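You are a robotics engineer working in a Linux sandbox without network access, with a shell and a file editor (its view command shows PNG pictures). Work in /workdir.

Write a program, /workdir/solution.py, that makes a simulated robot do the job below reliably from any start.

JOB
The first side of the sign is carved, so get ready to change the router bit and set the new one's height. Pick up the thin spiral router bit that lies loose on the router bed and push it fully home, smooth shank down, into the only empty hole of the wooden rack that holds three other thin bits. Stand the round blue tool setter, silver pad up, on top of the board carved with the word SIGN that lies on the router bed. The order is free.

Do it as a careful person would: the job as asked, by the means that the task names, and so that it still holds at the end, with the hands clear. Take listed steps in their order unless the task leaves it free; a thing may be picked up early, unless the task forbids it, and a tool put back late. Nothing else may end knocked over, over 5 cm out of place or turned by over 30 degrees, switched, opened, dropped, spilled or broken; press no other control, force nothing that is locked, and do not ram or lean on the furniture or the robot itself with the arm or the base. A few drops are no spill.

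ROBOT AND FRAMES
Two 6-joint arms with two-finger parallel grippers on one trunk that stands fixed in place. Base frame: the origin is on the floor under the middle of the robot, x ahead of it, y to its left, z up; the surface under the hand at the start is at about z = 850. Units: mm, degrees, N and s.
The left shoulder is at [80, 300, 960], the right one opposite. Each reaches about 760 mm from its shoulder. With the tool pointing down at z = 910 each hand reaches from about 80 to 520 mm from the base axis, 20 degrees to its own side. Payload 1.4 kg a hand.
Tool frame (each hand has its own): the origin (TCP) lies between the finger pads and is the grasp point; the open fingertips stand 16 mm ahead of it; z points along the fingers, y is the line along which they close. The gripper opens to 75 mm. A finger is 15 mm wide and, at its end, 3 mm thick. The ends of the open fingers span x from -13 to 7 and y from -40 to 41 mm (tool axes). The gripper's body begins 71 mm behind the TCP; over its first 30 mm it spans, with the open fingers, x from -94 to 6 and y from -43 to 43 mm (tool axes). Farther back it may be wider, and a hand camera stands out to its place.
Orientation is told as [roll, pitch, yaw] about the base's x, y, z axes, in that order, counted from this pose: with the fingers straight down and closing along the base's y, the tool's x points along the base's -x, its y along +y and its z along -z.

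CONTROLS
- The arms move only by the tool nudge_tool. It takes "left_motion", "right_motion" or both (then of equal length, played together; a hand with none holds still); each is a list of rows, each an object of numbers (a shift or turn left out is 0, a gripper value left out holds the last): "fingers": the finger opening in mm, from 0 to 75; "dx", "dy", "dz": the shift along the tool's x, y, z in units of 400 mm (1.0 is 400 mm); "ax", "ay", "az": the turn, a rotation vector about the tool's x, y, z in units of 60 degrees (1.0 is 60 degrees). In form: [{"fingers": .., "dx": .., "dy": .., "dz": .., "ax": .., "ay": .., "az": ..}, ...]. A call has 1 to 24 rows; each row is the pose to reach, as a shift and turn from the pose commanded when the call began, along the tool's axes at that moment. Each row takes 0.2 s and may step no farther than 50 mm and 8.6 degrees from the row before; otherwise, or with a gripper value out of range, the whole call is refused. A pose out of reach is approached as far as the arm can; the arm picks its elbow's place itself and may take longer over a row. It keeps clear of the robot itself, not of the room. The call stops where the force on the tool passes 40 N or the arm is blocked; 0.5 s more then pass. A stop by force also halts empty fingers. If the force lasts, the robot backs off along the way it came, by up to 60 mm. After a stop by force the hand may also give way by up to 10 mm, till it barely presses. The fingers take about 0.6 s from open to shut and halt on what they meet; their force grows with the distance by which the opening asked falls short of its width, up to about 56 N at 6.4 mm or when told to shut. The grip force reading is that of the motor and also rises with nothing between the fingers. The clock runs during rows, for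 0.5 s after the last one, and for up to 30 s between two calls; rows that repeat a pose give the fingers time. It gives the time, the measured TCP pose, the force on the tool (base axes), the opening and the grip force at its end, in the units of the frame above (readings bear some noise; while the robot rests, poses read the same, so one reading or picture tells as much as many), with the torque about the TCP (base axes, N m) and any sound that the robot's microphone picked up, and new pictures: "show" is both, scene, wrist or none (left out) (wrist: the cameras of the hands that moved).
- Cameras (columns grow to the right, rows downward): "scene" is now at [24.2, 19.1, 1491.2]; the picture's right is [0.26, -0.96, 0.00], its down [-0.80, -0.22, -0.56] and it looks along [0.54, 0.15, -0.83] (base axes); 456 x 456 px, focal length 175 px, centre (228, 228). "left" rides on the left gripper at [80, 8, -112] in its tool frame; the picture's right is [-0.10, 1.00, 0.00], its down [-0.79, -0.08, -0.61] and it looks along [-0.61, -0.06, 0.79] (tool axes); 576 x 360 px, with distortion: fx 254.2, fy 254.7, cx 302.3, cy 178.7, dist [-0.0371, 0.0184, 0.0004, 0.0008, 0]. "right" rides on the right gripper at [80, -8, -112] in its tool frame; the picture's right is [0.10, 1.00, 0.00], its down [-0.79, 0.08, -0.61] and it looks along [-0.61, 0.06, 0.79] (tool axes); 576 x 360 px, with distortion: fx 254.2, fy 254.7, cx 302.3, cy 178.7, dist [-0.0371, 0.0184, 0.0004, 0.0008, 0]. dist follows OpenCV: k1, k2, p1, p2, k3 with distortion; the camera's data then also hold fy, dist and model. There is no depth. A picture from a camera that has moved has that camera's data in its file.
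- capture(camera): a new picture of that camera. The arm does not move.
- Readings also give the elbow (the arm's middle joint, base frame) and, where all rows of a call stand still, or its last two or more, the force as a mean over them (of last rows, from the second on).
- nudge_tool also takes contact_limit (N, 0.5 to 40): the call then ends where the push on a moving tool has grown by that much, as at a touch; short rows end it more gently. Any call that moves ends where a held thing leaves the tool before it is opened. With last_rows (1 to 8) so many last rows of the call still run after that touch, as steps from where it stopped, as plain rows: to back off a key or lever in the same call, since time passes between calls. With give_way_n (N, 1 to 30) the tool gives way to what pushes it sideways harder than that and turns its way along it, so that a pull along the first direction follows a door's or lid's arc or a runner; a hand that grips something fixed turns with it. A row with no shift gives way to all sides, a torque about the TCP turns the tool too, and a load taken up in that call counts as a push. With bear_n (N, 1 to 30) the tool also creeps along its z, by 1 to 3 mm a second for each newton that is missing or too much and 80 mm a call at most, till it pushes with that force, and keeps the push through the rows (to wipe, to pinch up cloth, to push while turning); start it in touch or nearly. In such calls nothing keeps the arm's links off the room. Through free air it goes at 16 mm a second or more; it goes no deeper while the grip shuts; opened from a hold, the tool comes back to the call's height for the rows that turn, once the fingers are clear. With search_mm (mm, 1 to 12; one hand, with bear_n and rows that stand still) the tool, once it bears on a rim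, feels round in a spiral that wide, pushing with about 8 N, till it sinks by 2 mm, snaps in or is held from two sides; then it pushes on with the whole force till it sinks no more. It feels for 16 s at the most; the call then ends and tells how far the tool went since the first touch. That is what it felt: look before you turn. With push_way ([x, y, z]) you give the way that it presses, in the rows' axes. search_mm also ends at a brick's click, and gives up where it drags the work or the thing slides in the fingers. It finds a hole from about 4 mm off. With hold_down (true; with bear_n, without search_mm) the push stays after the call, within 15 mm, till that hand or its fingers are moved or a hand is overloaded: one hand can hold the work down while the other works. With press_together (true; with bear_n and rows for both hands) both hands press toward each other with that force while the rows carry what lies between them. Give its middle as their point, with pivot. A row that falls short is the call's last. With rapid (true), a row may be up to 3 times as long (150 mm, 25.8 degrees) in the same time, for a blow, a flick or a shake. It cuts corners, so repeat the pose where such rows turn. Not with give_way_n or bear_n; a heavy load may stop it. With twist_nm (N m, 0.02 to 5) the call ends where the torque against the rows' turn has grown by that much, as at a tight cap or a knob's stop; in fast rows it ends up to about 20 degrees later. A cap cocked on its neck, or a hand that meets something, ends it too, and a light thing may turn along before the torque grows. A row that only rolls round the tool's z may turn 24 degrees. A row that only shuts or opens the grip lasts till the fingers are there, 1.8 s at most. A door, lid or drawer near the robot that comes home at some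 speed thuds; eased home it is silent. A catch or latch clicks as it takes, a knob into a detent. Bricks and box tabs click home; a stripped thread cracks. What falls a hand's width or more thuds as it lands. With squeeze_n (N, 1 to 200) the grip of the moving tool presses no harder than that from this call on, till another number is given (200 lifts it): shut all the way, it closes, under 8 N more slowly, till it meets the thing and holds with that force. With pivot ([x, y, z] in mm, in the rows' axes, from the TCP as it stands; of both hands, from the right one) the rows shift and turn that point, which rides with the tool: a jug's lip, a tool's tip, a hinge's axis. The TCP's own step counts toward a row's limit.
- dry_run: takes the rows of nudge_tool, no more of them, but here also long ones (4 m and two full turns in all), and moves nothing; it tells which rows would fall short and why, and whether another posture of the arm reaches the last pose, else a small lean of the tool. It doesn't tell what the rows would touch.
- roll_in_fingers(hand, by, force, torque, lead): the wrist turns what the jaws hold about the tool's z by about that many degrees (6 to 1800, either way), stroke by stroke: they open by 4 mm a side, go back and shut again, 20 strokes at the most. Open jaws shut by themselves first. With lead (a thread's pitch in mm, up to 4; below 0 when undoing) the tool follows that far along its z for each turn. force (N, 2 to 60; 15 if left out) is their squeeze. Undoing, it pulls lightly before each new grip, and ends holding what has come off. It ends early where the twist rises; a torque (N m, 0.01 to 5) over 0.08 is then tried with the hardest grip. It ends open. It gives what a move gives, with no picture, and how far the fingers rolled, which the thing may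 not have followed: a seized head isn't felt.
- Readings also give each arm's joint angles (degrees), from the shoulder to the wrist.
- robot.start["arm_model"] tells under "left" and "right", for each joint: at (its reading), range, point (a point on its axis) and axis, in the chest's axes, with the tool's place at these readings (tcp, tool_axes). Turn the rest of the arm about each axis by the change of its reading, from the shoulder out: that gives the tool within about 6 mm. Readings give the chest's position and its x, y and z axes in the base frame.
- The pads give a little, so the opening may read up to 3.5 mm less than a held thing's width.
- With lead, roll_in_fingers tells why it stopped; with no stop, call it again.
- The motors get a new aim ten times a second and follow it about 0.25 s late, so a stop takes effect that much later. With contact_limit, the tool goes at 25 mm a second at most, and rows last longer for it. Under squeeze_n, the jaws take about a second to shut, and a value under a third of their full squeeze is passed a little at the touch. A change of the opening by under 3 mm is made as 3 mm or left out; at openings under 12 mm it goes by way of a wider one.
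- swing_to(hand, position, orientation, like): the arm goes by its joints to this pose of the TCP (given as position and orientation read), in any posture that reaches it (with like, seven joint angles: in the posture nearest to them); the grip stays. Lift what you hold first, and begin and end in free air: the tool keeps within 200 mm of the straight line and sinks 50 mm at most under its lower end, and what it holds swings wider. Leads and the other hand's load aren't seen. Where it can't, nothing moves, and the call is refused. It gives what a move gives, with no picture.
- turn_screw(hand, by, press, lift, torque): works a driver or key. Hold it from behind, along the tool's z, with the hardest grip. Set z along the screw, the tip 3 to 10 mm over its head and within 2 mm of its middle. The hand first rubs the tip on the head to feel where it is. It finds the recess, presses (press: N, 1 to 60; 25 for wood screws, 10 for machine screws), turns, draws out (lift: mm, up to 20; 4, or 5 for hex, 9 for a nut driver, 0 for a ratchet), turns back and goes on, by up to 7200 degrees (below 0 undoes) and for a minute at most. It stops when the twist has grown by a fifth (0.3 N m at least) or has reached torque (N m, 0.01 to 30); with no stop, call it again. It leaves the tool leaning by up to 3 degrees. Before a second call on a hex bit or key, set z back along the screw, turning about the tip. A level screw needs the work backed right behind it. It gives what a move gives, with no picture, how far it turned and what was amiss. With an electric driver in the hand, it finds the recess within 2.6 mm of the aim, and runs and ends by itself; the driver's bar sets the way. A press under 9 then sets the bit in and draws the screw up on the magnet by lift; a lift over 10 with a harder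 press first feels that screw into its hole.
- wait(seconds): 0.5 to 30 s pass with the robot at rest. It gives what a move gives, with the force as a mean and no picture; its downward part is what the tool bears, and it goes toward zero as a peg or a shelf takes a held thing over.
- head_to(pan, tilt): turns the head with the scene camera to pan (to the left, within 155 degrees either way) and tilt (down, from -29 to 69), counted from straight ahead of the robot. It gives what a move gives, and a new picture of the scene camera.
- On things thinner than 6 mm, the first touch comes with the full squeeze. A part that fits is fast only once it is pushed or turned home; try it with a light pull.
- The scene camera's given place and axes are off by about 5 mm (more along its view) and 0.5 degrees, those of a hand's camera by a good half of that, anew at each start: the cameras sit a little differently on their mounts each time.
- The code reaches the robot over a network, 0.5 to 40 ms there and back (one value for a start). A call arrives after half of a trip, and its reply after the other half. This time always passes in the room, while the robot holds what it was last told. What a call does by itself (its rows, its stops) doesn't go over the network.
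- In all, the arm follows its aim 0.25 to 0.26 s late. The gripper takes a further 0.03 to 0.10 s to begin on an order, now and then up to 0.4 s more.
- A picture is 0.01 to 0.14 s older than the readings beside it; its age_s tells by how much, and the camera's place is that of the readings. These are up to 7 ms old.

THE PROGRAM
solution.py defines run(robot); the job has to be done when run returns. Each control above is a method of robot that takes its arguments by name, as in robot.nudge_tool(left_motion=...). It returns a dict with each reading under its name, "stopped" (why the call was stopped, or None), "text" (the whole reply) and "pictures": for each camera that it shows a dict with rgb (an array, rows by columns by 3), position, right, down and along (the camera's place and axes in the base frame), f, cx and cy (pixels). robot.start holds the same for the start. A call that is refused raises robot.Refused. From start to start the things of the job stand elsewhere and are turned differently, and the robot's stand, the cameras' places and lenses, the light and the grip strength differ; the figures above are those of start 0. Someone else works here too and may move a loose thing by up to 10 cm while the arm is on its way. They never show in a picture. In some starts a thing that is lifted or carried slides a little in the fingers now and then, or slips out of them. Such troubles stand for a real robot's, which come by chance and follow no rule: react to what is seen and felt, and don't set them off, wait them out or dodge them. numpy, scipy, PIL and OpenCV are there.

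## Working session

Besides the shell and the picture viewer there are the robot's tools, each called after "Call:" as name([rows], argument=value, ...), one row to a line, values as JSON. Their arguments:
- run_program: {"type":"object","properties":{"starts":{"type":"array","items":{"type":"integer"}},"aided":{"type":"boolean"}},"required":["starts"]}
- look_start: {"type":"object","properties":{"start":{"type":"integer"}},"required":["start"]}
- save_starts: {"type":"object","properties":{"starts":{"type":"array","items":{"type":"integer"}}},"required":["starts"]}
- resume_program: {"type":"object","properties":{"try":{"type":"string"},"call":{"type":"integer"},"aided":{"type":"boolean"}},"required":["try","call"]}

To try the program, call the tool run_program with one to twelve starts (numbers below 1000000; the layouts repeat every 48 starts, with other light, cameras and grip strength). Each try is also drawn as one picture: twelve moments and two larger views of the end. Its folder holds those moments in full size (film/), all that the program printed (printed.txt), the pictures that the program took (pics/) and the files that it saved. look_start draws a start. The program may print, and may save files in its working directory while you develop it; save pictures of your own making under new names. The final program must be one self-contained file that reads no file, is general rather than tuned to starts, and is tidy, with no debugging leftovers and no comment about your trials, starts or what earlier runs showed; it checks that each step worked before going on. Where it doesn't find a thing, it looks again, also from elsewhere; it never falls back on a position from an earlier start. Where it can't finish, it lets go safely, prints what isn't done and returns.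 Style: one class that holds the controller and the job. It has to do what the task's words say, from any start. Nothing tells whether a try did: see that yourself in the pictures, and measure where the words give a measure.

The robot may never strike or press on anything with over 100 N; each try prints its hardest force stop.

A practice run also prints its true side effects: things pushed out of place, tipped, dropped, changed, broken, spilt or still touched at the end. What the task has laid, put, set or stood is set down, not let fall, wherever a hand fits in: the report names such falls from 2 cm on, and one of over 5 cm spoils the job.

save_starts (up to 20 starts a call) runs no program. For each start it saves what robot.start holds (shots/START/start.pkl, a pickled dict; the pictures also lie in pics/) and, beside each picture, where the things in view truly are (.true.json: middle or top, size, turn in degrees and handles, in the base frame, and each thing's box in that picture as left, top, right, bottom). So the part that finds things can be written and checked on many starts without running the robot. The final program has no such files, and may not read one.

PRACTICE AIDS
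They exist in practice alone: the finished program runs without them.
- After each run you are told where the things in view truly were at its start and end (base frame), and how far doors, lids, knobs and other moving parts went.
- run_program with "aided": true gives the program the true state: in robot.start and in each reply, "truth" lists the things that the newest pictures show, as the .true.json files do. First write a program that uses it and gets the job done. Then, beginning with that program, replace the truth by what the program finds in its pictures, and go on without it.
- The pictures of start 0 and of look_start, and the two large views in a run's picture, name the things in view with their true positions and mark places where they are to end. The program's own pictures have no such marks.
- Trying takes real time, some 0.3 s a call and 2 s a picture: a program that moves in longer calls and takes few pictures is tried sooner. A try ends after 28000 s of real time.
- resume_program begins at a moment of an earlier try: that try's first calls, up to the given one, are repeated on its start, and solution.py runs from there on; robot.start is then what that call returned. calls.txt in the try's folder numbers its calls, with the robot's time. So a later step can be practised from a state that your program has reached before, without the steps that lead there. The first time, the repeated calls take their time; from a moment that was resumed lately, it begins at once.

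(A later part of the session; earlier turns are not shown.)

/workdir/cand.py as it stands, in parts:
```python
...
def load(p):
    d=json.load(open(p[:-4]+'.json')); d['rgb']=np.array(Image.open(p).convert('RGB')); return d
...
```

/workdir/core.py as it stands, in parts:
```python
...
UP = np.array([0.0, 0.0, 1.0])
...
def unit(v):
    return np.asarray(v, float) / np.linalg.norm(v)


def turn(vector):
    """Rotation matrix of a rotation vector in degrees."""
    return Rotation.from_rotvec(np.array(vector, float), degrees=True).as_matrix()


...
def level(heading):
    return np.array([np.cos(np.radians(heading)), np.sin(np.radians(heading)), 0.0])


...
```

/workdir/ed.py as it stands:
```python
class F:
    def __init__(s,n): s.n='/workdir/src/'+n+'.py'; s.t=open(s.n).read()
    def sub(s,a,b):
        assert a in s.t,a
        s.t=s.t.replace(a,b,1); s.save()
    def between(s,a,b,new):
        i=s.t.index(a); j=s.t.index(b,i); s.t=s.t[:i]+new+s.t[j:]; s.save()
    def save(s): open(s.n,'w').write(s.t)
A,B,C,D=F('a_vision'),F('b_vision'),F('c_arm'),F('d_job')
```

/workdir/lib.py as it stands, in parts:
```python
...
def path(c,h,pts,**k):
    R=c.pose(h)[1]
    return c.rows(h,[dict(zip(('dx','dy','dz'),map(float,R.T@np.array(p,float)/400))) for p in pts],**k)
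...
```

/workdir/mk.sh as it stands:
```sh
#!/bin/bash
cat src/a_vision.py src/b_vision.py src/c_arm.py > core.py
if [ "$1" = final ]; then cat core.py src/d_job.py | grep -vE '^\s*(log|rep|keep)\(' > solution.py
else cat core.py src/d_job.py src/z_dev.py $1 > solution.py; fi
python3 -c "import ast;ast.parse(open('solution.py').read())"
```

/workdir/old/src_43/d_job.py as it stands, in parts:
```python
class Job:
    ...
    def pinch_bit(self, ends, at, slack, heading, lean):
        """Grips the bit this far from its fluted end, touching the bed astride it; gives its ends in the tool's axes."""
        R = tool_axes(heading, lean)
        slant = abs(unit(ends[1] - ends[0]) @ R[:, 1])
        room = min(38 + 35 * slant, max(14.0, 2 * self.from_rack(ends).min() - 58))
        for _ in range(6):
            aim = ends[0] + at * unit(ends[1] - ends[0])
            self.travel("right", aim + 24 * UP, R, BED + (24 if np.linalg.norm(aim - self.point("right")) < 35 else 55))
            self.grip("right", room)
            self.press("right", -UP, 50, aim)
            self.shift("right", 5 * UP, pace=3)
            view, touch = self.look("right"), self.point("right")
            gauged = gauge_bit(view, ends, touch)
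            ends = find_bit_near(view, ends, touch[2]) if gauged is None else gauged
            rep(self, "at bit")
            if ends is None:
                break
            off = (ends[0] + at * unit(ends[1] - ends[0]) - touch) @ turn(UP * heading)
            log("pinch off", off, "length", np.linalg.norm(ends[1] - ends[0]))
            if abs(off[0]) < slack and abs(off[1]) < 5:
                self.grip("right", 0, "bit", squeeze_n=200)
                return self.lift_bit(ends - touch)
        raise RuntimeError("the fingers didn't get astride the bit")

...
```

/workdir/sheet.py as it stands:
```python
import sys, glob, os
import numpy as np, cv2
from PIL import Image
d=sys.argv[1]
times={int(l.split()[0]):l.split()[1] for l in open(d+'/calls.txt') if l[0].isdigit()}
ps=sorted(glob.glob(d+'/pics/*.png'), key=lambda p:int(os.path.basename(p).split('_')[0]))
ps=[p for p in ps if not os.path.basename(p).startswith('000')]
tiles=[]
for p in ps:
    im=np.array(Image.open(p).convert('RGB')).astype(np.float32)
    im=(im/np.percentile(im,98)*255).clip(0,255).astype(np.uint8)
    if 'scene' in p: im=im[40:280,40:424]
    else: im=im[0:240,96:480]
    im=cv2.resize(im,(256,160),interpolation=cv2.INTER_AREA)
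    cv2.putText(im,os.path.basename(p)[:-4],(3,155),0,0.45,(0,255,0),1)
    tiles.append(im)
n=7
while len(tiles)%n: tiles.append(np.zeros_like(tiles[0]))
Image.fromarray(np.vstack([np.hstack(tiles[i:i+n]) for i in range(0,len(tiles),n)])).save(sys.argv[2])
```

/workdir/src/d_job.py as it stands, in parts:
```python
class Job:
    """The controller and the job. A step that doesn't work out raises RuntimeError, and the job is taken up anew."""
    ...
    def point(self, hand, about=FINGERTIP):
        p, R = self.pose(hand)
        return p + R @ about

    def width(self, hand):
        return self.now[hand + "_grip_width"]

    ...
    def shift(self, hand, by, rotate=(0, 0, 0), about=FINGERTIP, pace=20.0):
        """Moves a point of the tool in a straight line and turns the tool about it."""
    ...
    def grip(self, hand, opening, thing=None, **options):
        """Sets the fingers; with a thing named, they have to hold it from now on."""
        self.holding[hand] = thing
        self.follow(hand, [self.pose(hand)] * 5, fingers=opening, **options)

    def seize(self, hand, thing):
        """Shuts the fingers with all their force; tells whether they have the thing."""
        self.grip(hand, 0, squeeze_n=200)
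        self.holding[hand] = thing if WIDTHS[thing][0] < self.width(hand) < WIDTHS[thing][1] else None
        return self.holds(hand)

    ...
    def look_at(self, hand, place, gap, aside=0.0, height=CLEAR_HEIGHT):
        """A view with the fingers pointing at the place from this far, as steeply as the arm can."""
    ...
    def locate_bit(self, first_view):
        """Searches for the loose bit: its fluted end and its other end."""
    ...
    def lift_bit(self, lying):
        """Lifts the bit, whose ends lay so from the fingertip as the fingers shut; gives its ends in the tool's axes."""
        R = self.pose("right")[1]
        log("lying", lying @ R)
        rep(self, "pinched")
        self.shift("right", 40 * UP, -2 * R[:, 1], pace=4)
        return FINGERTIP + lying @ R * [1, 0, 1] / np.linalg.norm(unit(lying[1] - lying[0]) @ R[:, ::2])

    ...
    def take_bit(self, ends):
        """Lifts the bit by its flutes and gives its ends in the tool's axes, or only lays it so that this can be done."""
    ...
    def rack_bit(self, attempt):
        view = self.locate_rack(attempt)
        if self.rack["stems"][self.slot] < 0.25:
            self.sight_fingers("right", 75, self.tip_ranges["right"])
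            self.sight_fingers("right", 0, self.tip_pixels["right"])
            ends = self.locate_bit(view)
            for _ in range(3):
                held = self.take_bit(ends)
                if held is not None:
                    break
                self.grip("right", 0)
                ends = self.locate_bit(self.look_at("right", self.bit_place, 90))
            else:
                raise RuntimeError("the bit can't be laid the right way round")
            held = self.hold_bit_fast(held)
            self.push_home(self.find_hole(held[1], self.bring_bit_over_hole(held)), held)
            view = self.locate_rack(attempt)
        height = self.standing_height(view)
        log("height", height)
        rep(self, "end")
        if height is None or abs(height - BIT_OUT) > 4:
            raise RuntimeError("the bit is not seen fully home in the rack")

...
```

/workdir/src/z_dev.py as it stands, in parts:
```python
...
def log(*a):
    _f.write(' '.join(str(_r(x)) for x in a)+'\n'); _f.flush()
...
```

View /workdir/sheet_1014a.png

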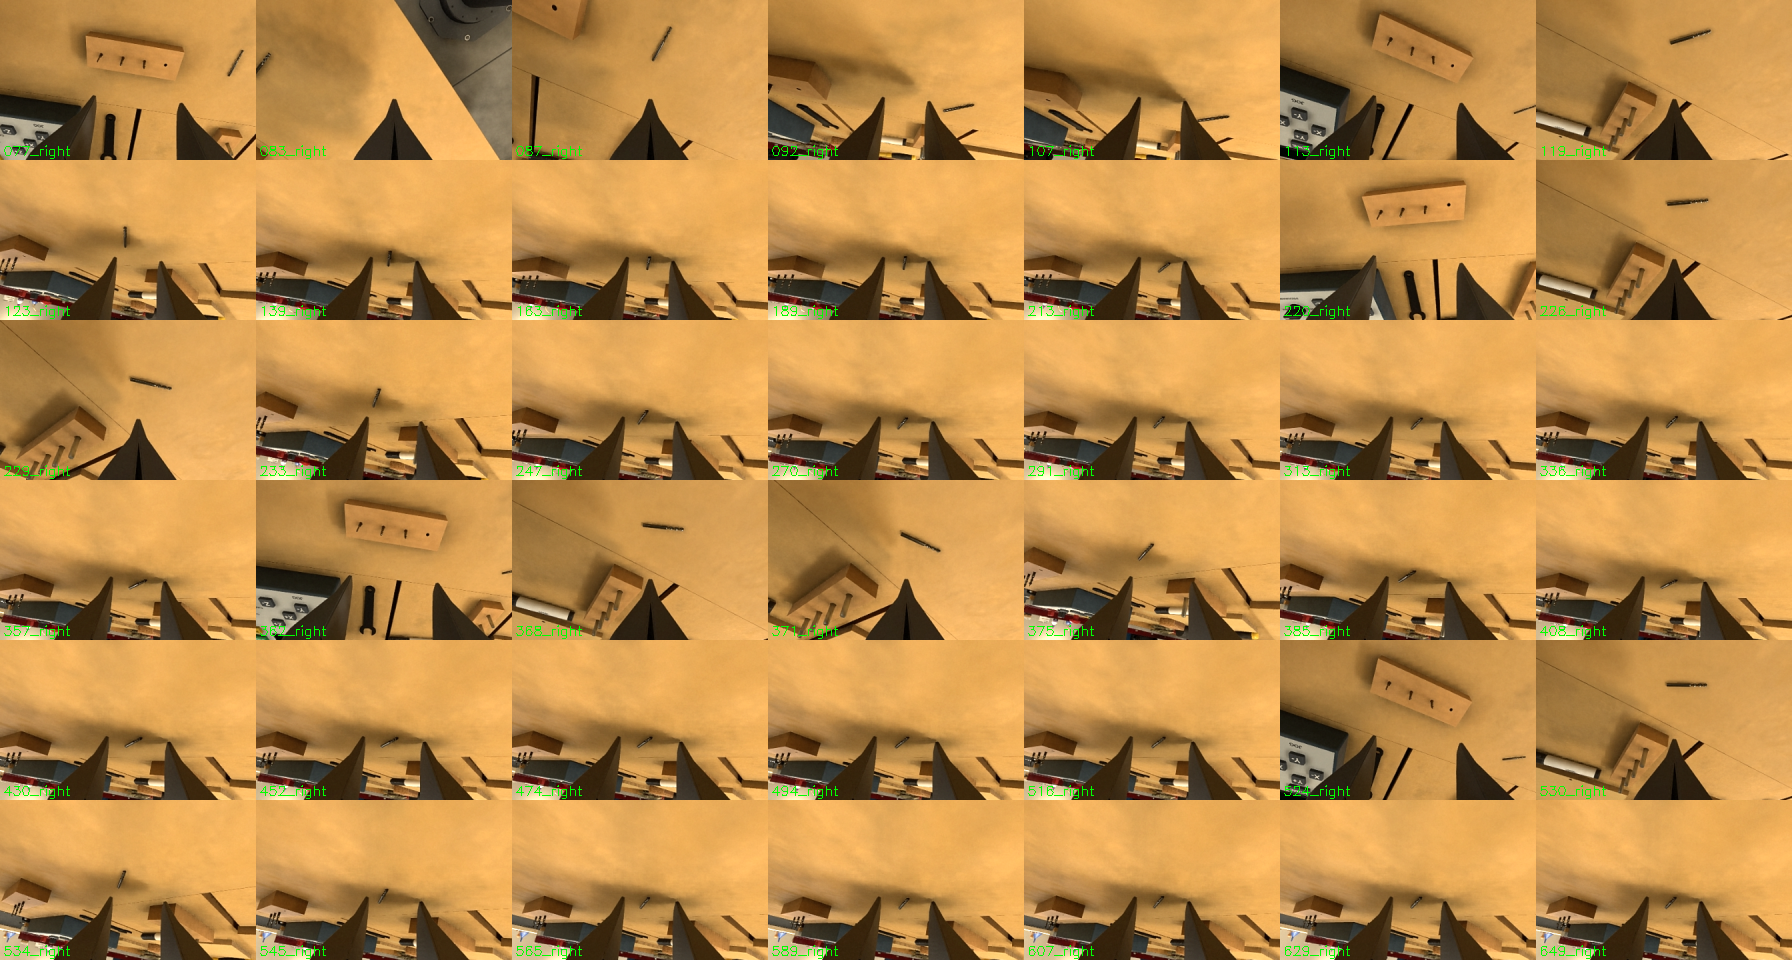

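```bash
cd /workdir; cat src/only_bit.py; echo ----; cat src/x_near.py | cut -c1-160; echo ----; grep -n "def pinch_bit" -A42 src/d_job.py; grep -n "capture" runs/054_start1014/calls.txt | sed -n 7,24p | tr '\n' ';'
```

```text
Job.stand_setter=lambda self,attempt:None

_p=Job.persist
Job.persist=lambda self,step,hand,attempts:_p(self,step,hand,min(attempts,3))
----
Job.stand_setter=lambda self,attempt:None
_p=Job.persist
Job.persist=lambda self,step,hand,attempts:_p(self,step,hand,min(attempts,4))
_rb=Job.rack_bit
def _near(self,attempt):
    if not hasattr(self,'_set'):
        self._set=True
        self.locate_rack(0); self.sight_fingers("right", 75, self.tip_ranges["right"]); self.sight_fingers("right", 0, self.tip_pixels["right"])
        _truth(self.now); r0=np.array(_T['bit rack']['centre'],float)
        _truth(self.now)
        for dist in (40.0,None):
            along=unit(self.rack["axes"][:,0]*[1,1,0]); along*=np.sign(along[1])
            if dist is None:
                _truth(self.now); dist=r0[1]+79-_T['bit rack']['centre'][1]
            log('CASE',dist)
            self.slide_rack(along,dist)
        self.rack_slid=False; self.rack=self.slot=None
    _rb(self,attempt)
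Job.rack_bit=_near
----
568:    def pinch_bit(self, ends, at, slack, heading, lean):
569-        """Grips the bit this far from its fluted end, touching the bed astride it; gives its ends in the tool's axes."""
570-        R = tool_axes(heading, lean)
571-        slant = abs(unit(ends[1] - ends[0]) @ R[:, 1])
572-        room = min(38 + 35 * slant, max(14.0, 2 * self.from_rack(ends).min() - 58))
573-        relief = 5.0
574-
575-        def aim():
576-            return ends[0] + at * unit(ends[1] - ends[0])
577-
578-        for attempt in range(7):
579-            self.travel("right", aim() + 24 * UP, R, BED + (24 if np.linalg.norm(aim() - self.point("right")) < 45 else 55))
580-            self.grip("right", room)
581-            if attempt == 0:
582-                ends = ends + sideways_to_bit(self.look("right"), ends)
583-                log("sideways", aim() - self.point("right"))
584-                self.steer("right", aim() + 24 * UP, R, pace=6)
585-            self.press("right", -UP, 50, aim())
586-            self.shift("right", relief * UP, pace=3)
587-            touch = self.point("right")
588-            ends = gauge_bit(self.look("right"), ends, touch)
589-            rep(self, "at bit")
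590-            if ends is None:
591-                break
592-            off = (aim() - touch) @ turn(UP * heading)
593-            log("pinch off", off, "length", np.linalg.norm(ends[1] - ends[0]))
594-            if abs(off[0]) < slack and abs(off[1]) < 5:
595-                if self.seize("right", "bit"):
596-                    return self.lift_bit(ends - touch)
597-                log("missed")
598-                self.grip("right", room)
599-                relief /= 2
600-        raise RuntimeError("the fingers didn't get astride the bit")
601-
602-    def lay_bit(self, roll=None):
603-        """Lays the bit flat in a clear spot, letting it turn in the fingers as it meets the bed."""
604-        place = self.clear_spot(65)
605-        heading = self.facing("right", place)
606-        lean = self.least_lean("right", place + 40 * level(heading) + 85 * UP, heading)
607-        R = tool_axes(heading, PICK_LEAN) if roll is None else tool_axes(heading, lean, roll)
608-        way = unit(unit(R[:, 0] * [1, 1, 0]) - UP)
609-        self.travel("right", place - 56 * way, R)
610-        self.grip("right", 0, "bit", squeeze_n=EASED_GRIP)
70:70 87.9 s capture;73:73 90.8 s capture;77:77 95.2 s capture;90:90 106.5 s capture;95:95 112.3 s capture;100:100 119.6 s capture;104:104 125.0 s capture;118:118 137.6 s capture;139:139 156.9 s capture;163:163 180.7 s capture;185:185 202.7 s capture;191:191 210.3 s capture;196:196 217.6 s capture;199:199 219.6 s capture;203:203 225.8 s capture;216:216 237.6 s capture;237:237 256.9 s capture;257:257 275.2 s capture;
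```

```bash
cd /workdir; cat > src/x_res.py <<'E'
Job.stand_setter=lambda self,attempt:None
_p=Job.persist
Job.persist=lambda self,step,hand,attempts:_p(self,step,hand,min(attempts,3))
_i=Job.__init__
def _init(self,robot):
    if 'arm_model' not in robot.start:
        robot.start['arm_model']=pickle.load(open('/workdir/shots/0/start.pkl','rb'))['arm_model']
    _i(self,robot)
Job.__init__=_init
E
ls shots | head -3; grep -n "arm_model" src/x_*.py | head -3; ./mk.sh src/x_res.py
```

```text
0
1
10
src/x_res.py:6:    if 'arm_model' not in robot.start:
src/x_res.py:7:        robot.start['arm_model']=pickle.load(open('/workdir/shots/0/start.pkl','rb'))['arm_model']
```

Call:
resume_program(try="054_start1014", call=95, aided=true)

```text
start 1014: the program ran to its end; ended at 473 s after 350 calls; force stops 0; side effects: none; picture: runs/055_start1014/film.png
truly, at the start (base frame, mm): front bit rack hole top [480.0, -278.0, 854.0], turned 180.0 degrees; tool setter middle [528.0, 107.0, 858.0], turned -98.0 degrees; carved sign middle [463.0, 277.0, 856.0], turned 170.0 degrees; engraving router bit middle [480.0, -306.0, 873.0], turned 180.0 degrees; bit rack middle [480.0, -320.0, 860.0], turned 180.0 degrees; ball-nose router bit middle [480.0, -334.0, 873.0], turned 180.0 degrees; tool setter pad middle [528.0, 107.0, 868.0], slid to -0.0 (shut 0.0, open 3.0); forward jog key middle [620.0, -453.0, 903.0], slid to -0.0 (shut 0.0, open 3.0); left jog key middle [645.0, -426.0, 903.0], slid to -0.0 (shut 0.0, open 3.0); locating pin middle [610.0, -125.0, 876.0], turned -90.0 degrees; collet spanner middle [673.0, -348.0, 852.0], turned 0.0 degrees; hold-down clamp middle [661.0, 171.0, 860.0], turned 91.0 degrees; down jog key middle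 [616.0, -508.0, 903.0], slid to -0.0 (shut 0.0, open 3.0); locating pin middle [640.0, -125.0, 876.0], turned -90.0 degrees; right jog key middle [645.0, -480.0, 903.0], slid to -0.0 (shut 0.0, open 3.0); back jog key middle [670.0, -453.0, 903.0], slid to -0.0 (shut 0.0, open 3.0)
truly, at the end (base frame, mm): spiral router bit middle [529.0, -135.0, 851.0], turned 36.0 degrees; front bit rack hole top [480.0, -278.0, 854.0], turned 180.0 degrees; tool setter middle [464.0, 289.0, 870.0], turned -76.0 degrees; carved sign middle [463.0, 277.0, 856.0], turned 170.0 degrees; locating pin middle [610.0, -125.0, 876.0], turned -90.0 degrees; locating pin middle [640.0, -125.0, 876.0], turned -90.0 degrees; pin block middle [655.0, -125.0, 860.0], turned -90.0 degrees; locating pin middle [670.0, -125.0, 876.0], turned -90.0 degrees; engraving router bit middle [480.0, -306.0, 873.0], turned 180.0 degrees; locating pin middle [700.0, -125.0, 876.0], turned -90.0 degrees; bit rack middle [480.0, -320.0, 860.0], turned 180.0 degrees; ball-nose router bit middle [480.0, -334.0, 873.0], turned 180.0 degrees; fine router bit middle [480.0, -362.0, 873.0], turned 180.0 degrees; marker pen middle [744.0, -228.0, 859.0], turned -84.0 degrees; collet spanner middle [673.0, -348.0, 852.0], turned 0.0 degrees; left jog key middle [645.0, -426.0, 903.0], slid to -0.0 (shut 0.0, open 3.0)
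truly, parts that move: tool setter pad slides from 0 (shut) to 3 (open) mm: -0 at the start, -0 to -0 on the way, -0 at the end; forward jog key slides from 0 (shut) to 3 (open) mm: -0 at the start, -0 to -0 on the way, -0 at the end; left jog key slides from 0 (shut) to 3 (open) mm: -0 at the start, -0 to -0 on the way, -0 at the end; down jog key slides from 0 (shut) to 3 (open) mm: -0 at the start, -0 to -0 on the way, -0 at the end; right jog key slides from 0 (shut) to 3 (open) mm: -0 at the start, -0 to -0 on the way, -0 at the end; back jog key slides from 0 (shut) to 3 (open) mm: -0 at the start, -0 to -0 on the way, -0 at the end; up jog key slides from 0 (shut) to 3 (open) mm: -0 at the start, -0 to -0 on the way, -0 at the end; home key slides from 0 (shut) to 3 (open) mm: -0 at the start, -0 to -0 on the way, -0 at the end
Not done: the spiral bit is not home in the rack (the fingers didn't get astride the bit).
```

```bash
cd /workdir; grep -vE '^\s+<v' runs/055_start1014/log.txt | sed 's/ rack(.*//' | cut -c1-190 | head -70
```

```text
rack places [[479.6, -303.7, 870.0], [640.7, -109.5, 870.0], [697.0, -42.3, 870.0]]
range 0.962 151.746
rack [[490.3, -315.7, 871.6], [0.59, 0.7, 0.8, -0.04], [0.88, 0.84, 0.81, 0.89], -0.042]
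search [[537.8, -103.1, 851.6]]
close look [[511.2, -86.8, 851.6, 541.2, -113.7, 851.6]]
flutes 1.937
sideways [-9.51, -12.9, -22.95]
   press 3.0 [2.4, 1.3, 3.1, 2.2, 1.5, 3.8, 1.2, 2.7, 0.9, 0.1, 0.5]
 [155s] at bit ft [507.3, -103.8, 857.5] [1.6, -38.7, -42.8] w 37.8  bit(503,-118,851 yaw53 tilt90 foot849)
pinch off [-22.28, -4.65, 3.22] length 37.58
   press 3.0 [-0.0, 1.3, 3.9, 2.0, 4.0, 1.1, 3.2, 3.2, 1.3, 3.4, 2.3, 2.3, 0.5, 0.1, 0.3]
 [174s] at bit ft [487.6, -92.3, 857.7] [1.7, -38.4, -42.9] w 37.8  bit(503,-118,851 yaw53 tilt90 foot849)
pinch off [1.58, -1.08, 1.52] length 37.795
missed
   press 3.0 [6.9, 2.0, 2.7, 2.2, 3.1, 1.2, 3.4, 3.7, 0.4, 4.3, 1.9, 1.8, 0.2, 0.2, 0.4, 0.3, 0.3]
 [199s] at bit ft [488.2, -94.4, 855.6] [2.0, -38.9, -43.0] w 37.8  bit(503,-118,851 yaw57 tilt90 foot849)
pinch off [0.97, -1.56, 1.56] length 37.709
missed
   press 3.0 [-0.1, 3.7, 3.8, 0.6, 3.0, 4.5, 1.1, 2.8, 2.9, 1.5, 0.4, -0.0]
 [219s] at bit ft [488.4, -95.7, 856.3] [1.3, -38.1, -42.6] w 37.8  bit(506,-117,851 yaw51 tilt90 foot849)
pinch off [3.96, 3.57, 1.36] length 37.875
   press 3.0 [1.4, 3.5, 4.5, 2.3, 1.6, 2.9, 3.7, 2.0, 2.1, 0.2, 0.3, -0.0]
 [235s] at bit ft [493.6, -95.8, 856.7] [0.0, -38.1, -41.9] w 37.8  bit(506,-117,851 yaw51 tilt90 foot849)
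pinch off [-2.4, 0.37, 1.74] length 37.68
   press 3.0 [2.6, 1.6, 1.3, 3.6, 1.2, 3.6, 2.8, 1.9, 1.7, 2.4, 1.6, 0.2, 0.2]
 [252s] at bit ft [492.5, -93.6, 857.1] [1.2, -38.2, -42.6] w 37.8  bit(506,-117,851 yaw51 tilt90 foot849)
pinch off [-0.85, -0.02, 1.66] length 37.887
missed
   press 3.0 [0.3, 1.5, 4.0, 3.2, 3.0, 2.6, 2.3, 0.1, 2.7, 2.9, 1.9, 0.3, 0.5, 0.3]
 [274s] at bit ft [492.3, -93.2, 856.9] [1.7, -38.5, -42.9] w 37.8  bit(507,-116,851 yaw51 tilt90 foot849)
pinch off [1.3, 0.42, 1.53] length 37.87
missed
TROUBLE the fingers didn't get astride the bit
 [278s] trouble ft [482.5, -105.7, 856.5] [-3.1, -39.2, -39.7] w 37.5  bit(520,-123,851 yaw48 tilt90 foot849)
rack places [[490.3, -315.7, 871.6]]
range 0.95 151.751
rack [[493.4, -314.7, 871.9], [0.56, 0.73, 0.76, -0.05], [0.86, 0.79, 0.8, 0.91], -0.041]
search [[558.8, -105.3, 851.6]]
close look [[531.3, -89.6, 851.6, 559.3, -119.5, 851.6]]
flutes 1.218
sideways [-9.46, -11.27, -24.36]
   press 3.0 [3.6, 2.7, 2.5, 3.1, 3.3, 2.0, 1.2, 0.2, 0.3]
 [308s] at bit ft [524.6, -107.3, 857.4] [0.9, -38.4, -47.5] w 38.1  bit(520,-123,851 yaw48 tilt90 foot849)
pinch off [-21.08, -6.6, 3.18] length 37.572
   press 3.0 [3.2, 3.0, 2.3, 3.9, 1.0, 2.3, 4.4, 4.3, 0.3, 2.1, 1.9, 0.3, 0.2, 0.4]
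 [327s] at bit ft [506.1, -97.3, 856.7] [1.1, -38.6, -47.5] w 37.8  bit(520,-123,851 yaw48 tilt90 foot849)
pinch off [1.38, -1.23, 1.52] length 37.775
missed
   press 3.0 [1.3, 2.8, 5.8, 3.5, 1.4, 2.9, 3.6, 1.1, 4.4, 1.1, 2.8, -0.0, 0.4, -0.0, 0.2]
 [350s] at bit ft [506.1, -99.3, 856.0] [0.5, -38.6, -47.3] w 37.8  bit(520,-123,851 yaw48 tilt90 foot849)
pinch off [0.05, 0.69, 1.6] length 37.808
missed
   press 3.0 [6.5, 0.2, 3.9, 0.9, 4.5, 2.8, 1.9, 1.4, 3.0, 2.0, 0.1, 0.4, 0.1, 0.3, 0.2]
 [373s] at bit ft [507.1, -98.9, 855.4] [0.7, -38.7, -47.4] w 37.8  bit(519,-128,851 yaw60 tilt90 foot849)
TROUBLE the fingers didn't get astride the bit
 [373s] trouble ft [507.1, -98.9, 855.4] [0.7, -38.7, -47.4] w 37.8  bit(519,-128,851 yaw60 tilt90 foot849)
rack places [[493.4, -314.7, 871.9]]
range 0.948 151.939
rack [[494.4, -315.8, 873.6], [0.56, 0.67, 0.7, -0.07], [0.87, 0.81, 0.8, 0.94], -0.044]
search [[559.4, -115.6, 851.6]]
close look [[524.0, -98.5, 851.6, 558.0, -120.5, 851.6]]
flutes 1.834
sideways [-7.59, -13.44, -23.16]
   press 3.0 [2.9, -0.2, 4.0, 2.0, 1.6, 2.3, 2.1, 2.1, 0.3, 0.2, 0.1]
 [404s] at bit ft [523.0, -115.4, 859.4] [1.4, -39.0, -33.7] w 37.8  bit(519,-128,851 yaw60 tilt90 foot849)
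pinch off [-22.32, -4.18, 2.7] length 37.679
   press 3.0 [1.3, 2.3, 3.7, 1.7, 2.7, 1.9, 2.0, 1.8, 3.8, 1.6, -0.0, 3.4, 1.8, 0.3, 0.2, 0.4]
 [424s] at bit ft [502.6, -107.3, 858.8] [1.9, -39.3, -34.3] w 37.8  bit(519,-128,851 yaw60 tilt90 foot849)
pinch off [1.32, -0.48, 1.55] length 37.802
missed
```

```bash
cd /workdir; ls runs/055_start1014/pics/*right.png | xargs -n1 basename | tr '\n' ' '; python3 - <<'E'
import numpy as np, cv2
from PIL import Image
import glob,os
ps=sorted(glob.glob('runs/055_start1014/pics/*_right.png'),key=lambda p:int(os.path.basename(p).split('_')[0]))
items=['runs/054_start1014/pics/163_right.png','runs/054_start1014/pics/189_right.png','runs/054_start1014/pics/270_right.png','runs/052_start1010/pics/305_right.png','runs/052_start1006/pics/128_right.png','runs/052_start1013/pics/148_right.png']
t=[]
for p in items:
    im=np.array(Image.open(p).convert('RGB')).astype(np.float32)
    im=(im/np.percentile(im,98)*255).clip(0,255).astype(np.uint8)[110:190,225:375]
    im=cv2.resize(im,None,fx=4,fy=4,interpolation=cv2.INTER_CUBIC); cv2.putText(im,p[14:18]+' '+os.path.basename(p)[:3],(4,20),0,0.7,(0,0,255),2); t.append(im)
Image.fromarray(np.vstack([np.hstack(t[:3]),np.hstack(t[3:])])).save('chk_f.png')
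E
echo; grep -h -B1 -A1 "pinch off" runs/04[037]_*/log.txt runs/053*/log.txt | grep -c missed; grep -h "pinch off" runs/04[037]_*/log.txt runs/053*/log.txt | wc -l; grep -l '^missed' runs/*/log.txt | tr '\n' ' '
```

```text
115_right.png 123_right.png 129_right.png 132_right.png 137_right.png 152_right.png 175_right.png 203_right.png 225_right.png 244_right.png 264_right.png 288_right.png 296_right.png 301_right.png 305_right.png 318_right.png 339_right.png 363_right.png 388_right.png 393_right.png 398_right.png 403_right.png 417_right.png 440_right.png 465_right.png 488_right.png 
1
45
runs/047_start54/log.txt runs/055_start1014/log.txt 
```

View /workdir/chk_f.png

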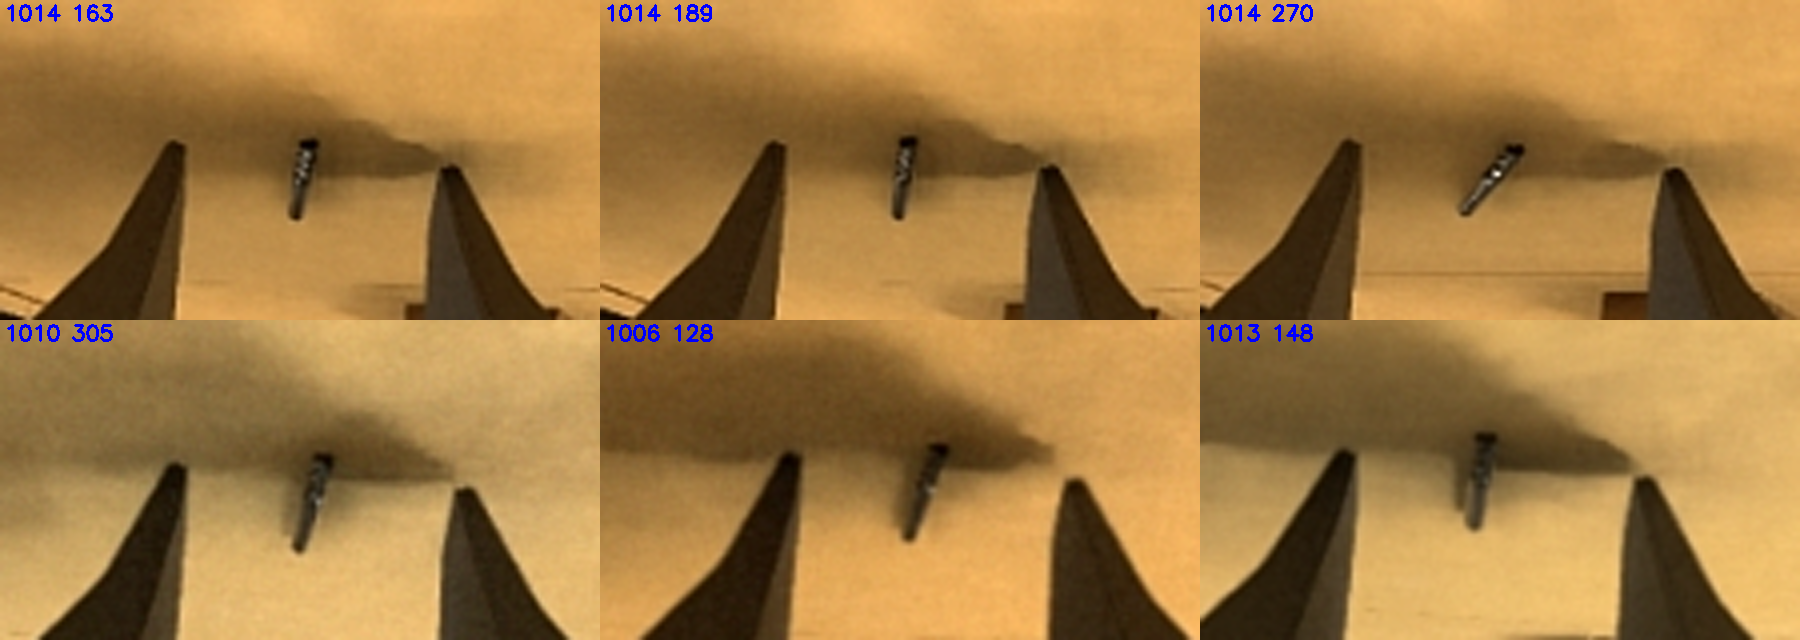

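```bash
cd /workdir; python3 - <<'E'
import sys; sys.path.insert(0,'/workdir')
from ed import *
D.sub('''        """Grips the bit this far from its fluted end, touching the bed astride it; gives its ends in the tool's axes."""
''','''        """Grips the bit this far from its fluted end, touching the bed astride it; gives its ends in the tool's axes.

        A hand that is a little rolled stands on one finger and shuts over the bit. So after a miss it is pressed down
        once more with the fingers nearly shut."""
''')
D.sub('''        relief = 5.0

        def aim():''','''        missed = False

        def aim():''')
D.sub('''            self.shift("right", relief * UP, pace=3)
''','''            self.shift("right", 5 * UP, pace=3)
''')
D.sub('''                if self.seize("right", "bit"):
                    return self.lift_bit(ends - touch)
                log("missed")
                self.grip("right", room)
                relief /= 2
''','''                if missed:
                    self.grip("right", 13)
                    self.shift("right", -12 * UP, pace=2)
                    self.shift("right", 9 * UP, pace=3)
                    log("sank", (self.point("right") - touch) @ turn(UP * heading), self.now["right_wrist_force"])
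                    touch[:2] = self.point("right")[:2]
                if self.seize("right", "bit"):
                    return self.lift_bit(ends - touch)
                log("missed", self.width("right"))
                self.grip("right", room)
                missed = True
''')
E
./mk.sh src/x_res.py; python3 sheet.py runs/054_start1023 sheet_1023.png; python3 -c "
from PIL import Image
i=Image.open('/workdir/sheet_1023.png');i.crop((0,160,1792,960)).resize((1434,640)).save('/workdir/sheet_1023a.png')"
```

```text
(no output)
```

Call:
resume_program(try="054_start1014", call=95, aided=true)

```text
start 1014: the program ran to its end; ended at 647 s after 499 calls; force stops 0; side effects: none; picture: runs/056_start1014/film.png
truly, at the start (base frame, mm): front bit rack hole top [480.0, -278.0, 854.0], turned 180.0 degrees; tool setter middle [528.0, 107.0, 858.0], turned -98.0 degrees; carved sign middle [463.0, 277.0, 856.0], turned 170.0 degrees; engraving router bit middle [480.0, -306.0, 873.0], turned 180.0 degrees; bit rack middle [480.0, -320.0, 860.0], turned 180.0 degrees; ball-nose router bit middle [480.0, -334.0, 873.0], turned 180.0 degrees; tool setter pad middle [528.0, 107.0, 868.0], slid to -0.0 (shut 0.0, open 3.0); forward jog key middle [620.0, -453.0, 903.0], slid to -0.0 (shut 0.0, open 3.0); left jog key middle [645.0, -426.0, 903.0], slid to -0.0 (shut 0.0, open 3.0); locating pin middle [610.0, -125.0, 876.0], turned -90.0 degrees; collet spanner middle [673.0, -348.0, 852.0], turned 0.0 degrees; hold-down clamp middle [661.0, 171.0, 860.0], turned 91.0 degrees; down jog key middle [616.0, -508.0, 903.0], slid to -0.0 (shut 0.0, open 3.0); locating pin middle [640.0, -125.0, 876.0], turned -90.0 degrees; right jog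 key middle [645.0, -480.0, 903.0], slid to -0.0 (shut 0.0, open 3.0); back jog key middle [670.0, -453.0, 903.0], slid to -0.0 (shut 0.0, open 3.0)
truly, at the end (base frame, mm): spiral router bit middle [479.0, -281.0, 873.0], turned -128.0 degrees; front bit rack hole top [479.0, -282.0, 854.0], turned -179.0 degrees; tool setter middle [464.0, 289.0, 870.0], turned -76.0 degrees; carved sign middle [463.0, 277.0, 856.0], turned 170.0 degrees; engraving router bit middle [479.0, -310.0, 873.0], turned -179.0 degrees; ball-nose router bit middle [480.0, -338.0, 873.0], turned -179.0 degrees; fine router bit middle [480.0, -366.0, 873.0], turned -179.0 degrees; bit rack middle [480.0, -324.0, 860.0], turned -179.0 degrees; forward jog key middle [620.0, -453.0, 903.0], slid to -0.0 (shut 0.0, open 3.0); left jog key middle [645.0, -426.0, 903.0], slid to -0.0 (shut 0.0, open 3.0); down jog key middle [616.0, -508.0, 903.0], slid to -0.0 (shut 0.0, open 3.0); right jog key middle [645.0, -480.0, 903.0], slid to -0.0 (shut 0.0, open 3.0); collet spanner middle [673.0, -348.0, 852.0], turned 0.0 degrees; back jog key middle [670.0, -453.0, 903.0], slid to -0.0 (shut 0.0, open 3.0); home key middle [699.0, -453.0, 903.0], slid to -0.0 (shut 0.0, open 3.0); up jog key middle [672.0, -508.0, 903.0], slid to -0.0 (shut 0.0, open 3.0)
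truly, parts that move: tool setter pad slides from 0 (shut) to 3 (open) mm: -0 at the start, -0 to -0 on the way, -0 at the end; forward jog key slides from 0 (shut) to 3 (open) mm: -0 at the start, -0 to -0 on the way, -0 at the end; left jog key slides from 0 (shut) to 3 (open) mm: -0 at the start, -0 to -0 on the way, -0 at the end; down jog key slides from 0 (shut) to 3 (open) mm: -0 at the start, -0 to -0 on the way, -0 at the end; right jog key slides from 0 (shut) to 3 (open) mm: -0 at the start, -0 to -0 on the way, -0 at the end; back jog key slides from 0 (shut) to 3 (open) mm: -0 at the start, -0 to -0 on the way, -0 at the end; home key slides from 0 (shut) to 3 (open) mm: -0 at the start, -0 to -0 on the way, -0 at the end; up jog key slides from 0 (shut) to 3 (open) mm: -0 at the start, -0 to -0 on the way, -0 at the end
```

```bash
cd /workdir; grep -E '^(pinch|missed|sank|TROUBLE|rest off|overhang|depth|height)|at bit|trouble' runs/056_start1014/log.txt | sed 's/ rack(.*//' | cut -c1-150 | head -60; grep -c '^peck' runs/056_start1014/log.txt
```

```text
 [156s] at bit ft [507.0, -104.4, 857.7] [1.2, -38.8, -42.4] w 37.8  bit(503,-118,851 yaw53 tilt90 foot849)
pinch off [-22.94, -4.28, 3.22] length 37.621
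 [176s] at bit ft [487.2, -92.5, 857.3] [2.0, -38.7, -43.2] w 37.8  bit(503,-118,851 yaw53 tilt90 foot849)
pinch off [2.61, -0.98, 1.46] length 37.856
 [196s] at bit ft [488.7, -94.9, 856.8] [1.4, -38.2, -42.6] w 37.8  bit(503,-118,851 yaw53 tilt90 foot849)
pinch off [0.11, -0.21, 1.6] length 37.771
missed 0.0
 [218s] at bit ft [489.3, -95.0, 856.7] [1.5, -38.3, -43.0] w 37.8  bit(504,-118,851 yaw51 tilt90 foot849)
pinch off [1.09, 0.05, 1.54] length 37.83
sank [-0.24, 1.17, -1.43] [-3.1, -0.3, 3.3]
missed 0.0
 [243s] at bit ft [490.9, -95.5, 856.8] [1.0, -38.0, -42.5] w 37.8  bit(506,-117,851 yaw50 tilt90 foot849)
pinch off [1.96, 1.69, 1.46] length 37.646
sank [-0.29, -0.15, -1.75] [-0.5, 2.2, 3.9]
missed 0.0
 [271s] at bit ft [494.3, -95.2, 856.6] [2.2, -38.6, -43.2] w 37.8  bit(528,-122,851 yaw60 tilt90 foot849)
pinch off [23.32, 6.52, 0.4] length 37.717
 [288s] at bit ft [516.4, -105.7, 857.0] [0.1, -38.2, -41.8] w 37.8  bit(528,-122,851 yaw60 tilt90 foot849)
pinch off [-3.99, 1.08, 1.79] length 37.79
TROUBLE the fingers didn't get astride the bit
 [288s] trouble ft [516.4, -105.7, 857.0] [0.1, -38.2, -41.8] w 37.8  bit(528,-122,851 yaw60 tilt90 foot849)
 [319s] at bit ft [530.3, -108.9, 859.7] [0.8, -39.0, -34.0] w 37.8  bit(528,-122,851 yaw60 tilt90 foot849)
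pinch off [-20.74, -3.74, 2.7] length 37.816
 [340s] at bit ft [511.8, -100.8, 859.1] [2.3, -39.2, -35.1] w 37.8  bit(528,-122,851 yaw60 tilt90 foot849)
pinch off [1.92, -1.02, 1.52] length 37.748
missed 0.0
 [362s] at bit ft [512.4, -103.0, 858.3] [1.1, -38.2, -34.1] w 37.8  bit(528,-123,851 yaw61 tilt90 foot849)
pinch off [1.76, 0.09, 1.51] length 37.786
sank [0.51, 2.95, -1.77] [-7.7, -4.5, 3.4]
missed 0.0
 [388s] at bit ft [514.5, -103.1, 858.9] [1.9, -38.3, -34.8] w 37.8  bit(551,-127,851 yaw53 tilt90 foot849)
pinch off [28.87, 8.92, 0.06] length 37.739
 [406s] at bit ft [543.9, -111.7, 858.8] [0.4, -38.4, -33.5] w 37.8  bit(551,-127,851 yaw53 tilt90 foot849)
pinch off [-7.96, 0.25, 2.07] length 37.853
 [421s] at bit ft [538.2, -106.3, 859.8] [1.2, -38.3, -34.4] w 38.1  bit(551,-127,851 yaw53 tilt90 foot849)
pinch off [-0.55, -0.28, 1.64] length 37.834
sank [1.19, 0.24, -1.12] [1.5, 1.5, 0.5]
rest off [-25.6, 3.0, 32.8]
rest off [-16.29, 1.84, 14.01]
rest off [-13.5, 0.43, 2.83]
overhang 3.926 tail 0.803 -0.212 1.322
rest off [-33.4, -2.8, 39.0]
rest off [-13.98, -0.39, 19.34]
rest off [-13.93, 1.75, 2.12]
overhang 15.394 tail -0.804 -0.171 1.572
overhang 14.984 tail -5.785 1.276 5.936
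depth 16.78 [-0.16, -0.42, -0.07] -4.061 [-1.2, 0.4, 5.7]
height 24.0
5
```

View /workdir/sheet_1023a.png

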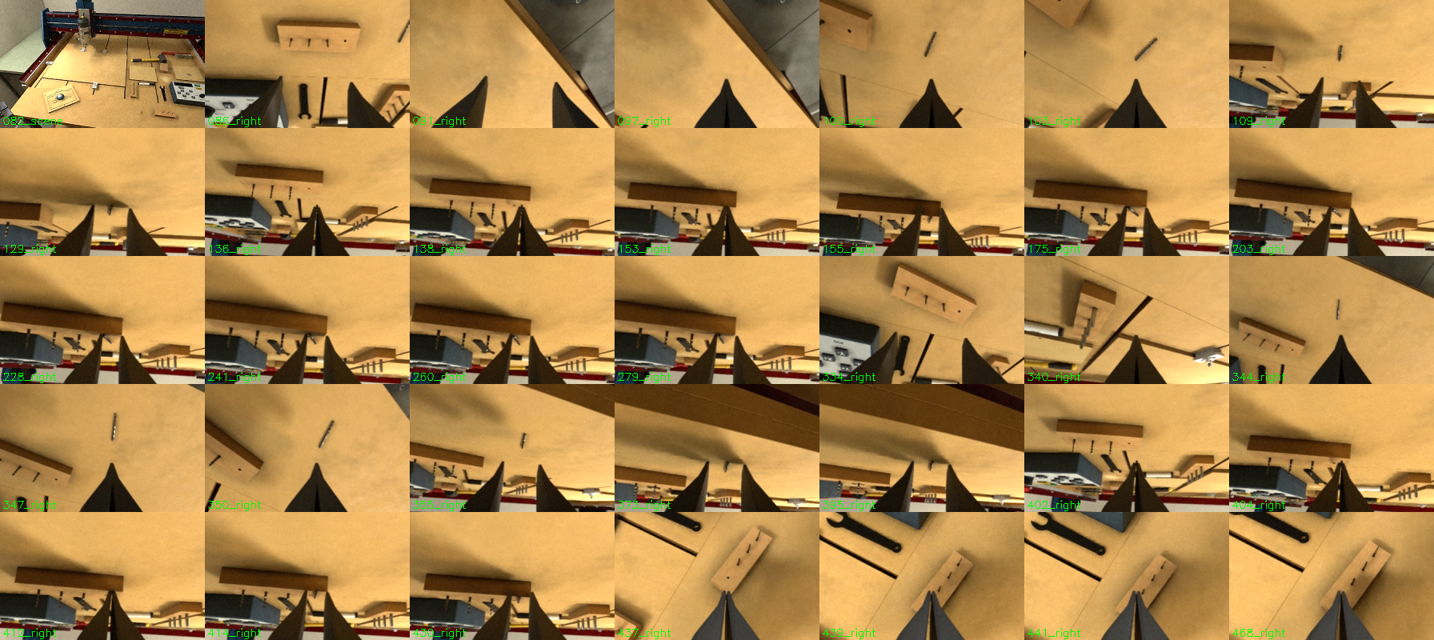

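```bash
cd /workdir; python3 - <<'E'
import sys; sys.path.insert(0,'/workdir')
from ed import *
D.sub('''        A hand that is a little rolled stands on one finger and shuts over the bit. So after a miss it is pressed down
        once more with the fingers nearly shut."""
''','''        A hand that is a little rolled stands on one finger, sees the bit too near and shuts over its end. So after a
        miss it goes farther, and is pressed down once more with the fingers nearly shut."""
''')
D.sub('''        missed = False

        def aim():
            return ends[0] + at * unit(ends[1] - ends[0])

        for attempt in range(7):''','''        misses = 0

        def aim():
            return ends[0] + at * unit(ends[1] - ends[0]) + min(6 * misses, 9) * level(heading)

        for attempt in range(9):''')
D.sub('''                if missed:
''','''                if misses:
''')
D.sub('''                missed = True
''','''                misses += 1
''')
D.sub('''            ends = self.locate_bit(view)
            for _ in range(3):
                held = self.take_bit(ends)
                if held is not None:
                    break
                self.grip("right", 0)
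                ends = self.locate_bit(self.look_at("right", self.bit_place, 90))
''','''            for _ in range(3):
                ends = self.locate_bit(view if self.bit_place is None else self.look_at("right", self.bit_place, 90))
                held = self.take_bit(ends)
                if held is not None:
                    break
                self.grip("right", 0)
''')
E
./mk.sh src/x_res.py; grep -n "capture" runs/054_start1014/calls.txt | sed -n 24,45p | tr '\n' ';'
```

```text
257:257 275.2 s capture;278:278 296.4 s capture;299:299 315.5 s capture;319:319 335.6 s capture;324:324 341.9 s capture;329:329 349.5 s capture;332:332 351.6 s capture;336:336 357.8 s capture;346:346 366.8 s capture;368:368 387.1 s capture;389:389 406.4 s capture;410:410 427.7 s capture;431:431 448.8 s capture;450:450 468.0 s capture;471:471 489.4 s capture;479:479 501.0 s capture;484:484 508.4 s capture;488:488 514.0 s capture;499:499 523.8 s capture;518:518 541.2 s capture;541:541 564.0 s capture;559:559 580.3 s capture;
```

Call:
resume_program(try="054_start1014", call=95, aided=true)

```text
start 1014: the program ran to its end; ended at 409 s after 268 calls; force stops 0; side effects: none; picture: runs/057_start1014/film.png
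truly, at the start (base frame, mm): front bit rack hole top [480.0, -278.0, 854.0], turned 180.0 degrees; tool setter middle [528.0, 107.0, 858.0], turned -98.0 degrees; carved sign middle [463.0, 277.0, 856.0], turned 170.0 degrees; engraving router bit middle [480.0, -306.0, 873.0], turned 180.0 degrees; bit rack middle [480.0, -320.0, 860.0], turned 180.0 degrees; ball-nose router bit middle [480.0, -334.0, 873.0], turned 180.0 degrees; tool setter pad middle [528.0, 107.0, 868.0], slid to -0.0 (shut 0.0, open 3.0); forward jog key middle [620.0, -453.0, 903.0], slid to -0.0 (shut 0.0, open 3.0); left jog key middle [645.0, -426.0, 903.0], slid to -0.0 (shut 0.0, open 3.0); locating pin middle [610.0, -125.0, 876.0], turned -90.0 degrees; collet spanner middle [673.0, -348.0, 852.0], turned 0.0 degrees; hold-down clamp middle [661.0, 171.0, 860.0], turned 91.0 degrees; down jog key middle [616.0, -508.0, 903.0], slid to -0.0 (shut 0.0, open 3.0); locating pin middle [640.0, -125.0, 876.0], turned -90.0 degrees; right jog key middle [645.0, -480.0, 903.0], slid to -0.0 (shut 0.0, open 3.0); back jog key middle [670.0, -453.0, 903.0], slid to -0.0 (shut 0.0, open 3.0)
truly, at the end (base frame, mm): spiral router bit middle [482.0, -279.0, 873.0], turned -127.0 degrees; front bit rack hole top [481.0, -279.0, 854.0], turned 180.0 degrees; tool setter middle [464.0, 289.0, 870.0], turned -76.0 degrees; carved sign middle [463.0, 277.0, 856.0], turned 170.0 degrees; engraving router bit middle [481.0, -307.0, 873.0], turned 180.0 degrees; ball-nose router bit middle [481.0, -335.0, 873.0], turned 180.0 degrees; fine router bit middle [481.0, -363.0, 873.0], turned 180.0 degrees; bit rack middle [481.0, -321.0, 860.0], turned 180.0 degrees; down jog key middle [616.0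, -508.0, 903.0], slid to -0.0 (shut 0.0, open 3.0); collet spanner middle [673.0, -348.0, 852.0], turned 0.0 degrees; locating pin middle [610.0, -125.0, 876.0], turned -90.0 degrees; pin block middle [655.0, -125.0, 860.0], turned -90.0 degrees; program dial middle [635.0, -565.0, 909.0], turned to 180.0 degrees (shut 0.0, open 180.0); marker pen middle [744.0, -228.0, 859.0], turned -84.0 degrees; tool setter pad middle [464.0, 289.0, 880.0], slid to -0.0 (shut 0.0, open 3.0); pause key middle [708.0, -572.0, 903.0], slid to -0.0 (shut 0.0, open 3.0)
truly, parts that move: tool setter pad slides from 0 (shut) to 3 (open) mm: -0 at the start, -0 to -0 on the way, -0 at the end; forward jog key slides from 0 (shut) to 3 (open) mm: -0 at the start, -0 to -0 on the way, -0 at the end; left jog key slides from 0 (shut) to 3 (open) mm: -0 at the start, -0 to -0 on the way, -0 at the end; down jog key slides from 0 (shut) to 3 (open) mm: -0 at the start, -0 to -0 on the way, -0 at the end; right jog key slides from 0 (shut) to 3 (open) mm: -0 at the start, -0 to -0 on the way, -0 at the end; back jog key slides from 0 (shut) to 3 (open) mm: -0 at the start, -0 to -0 on the way, -0 at the end; home key slides from 0 (shut) to 3 (open) mm: -0 at the start, -0 to -0 on the way, -0 at the end; up jog key slides from 0 (shut) to 3 (open) mm: -0 at the start, -0 to -0 on the way, -0 at the end
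```

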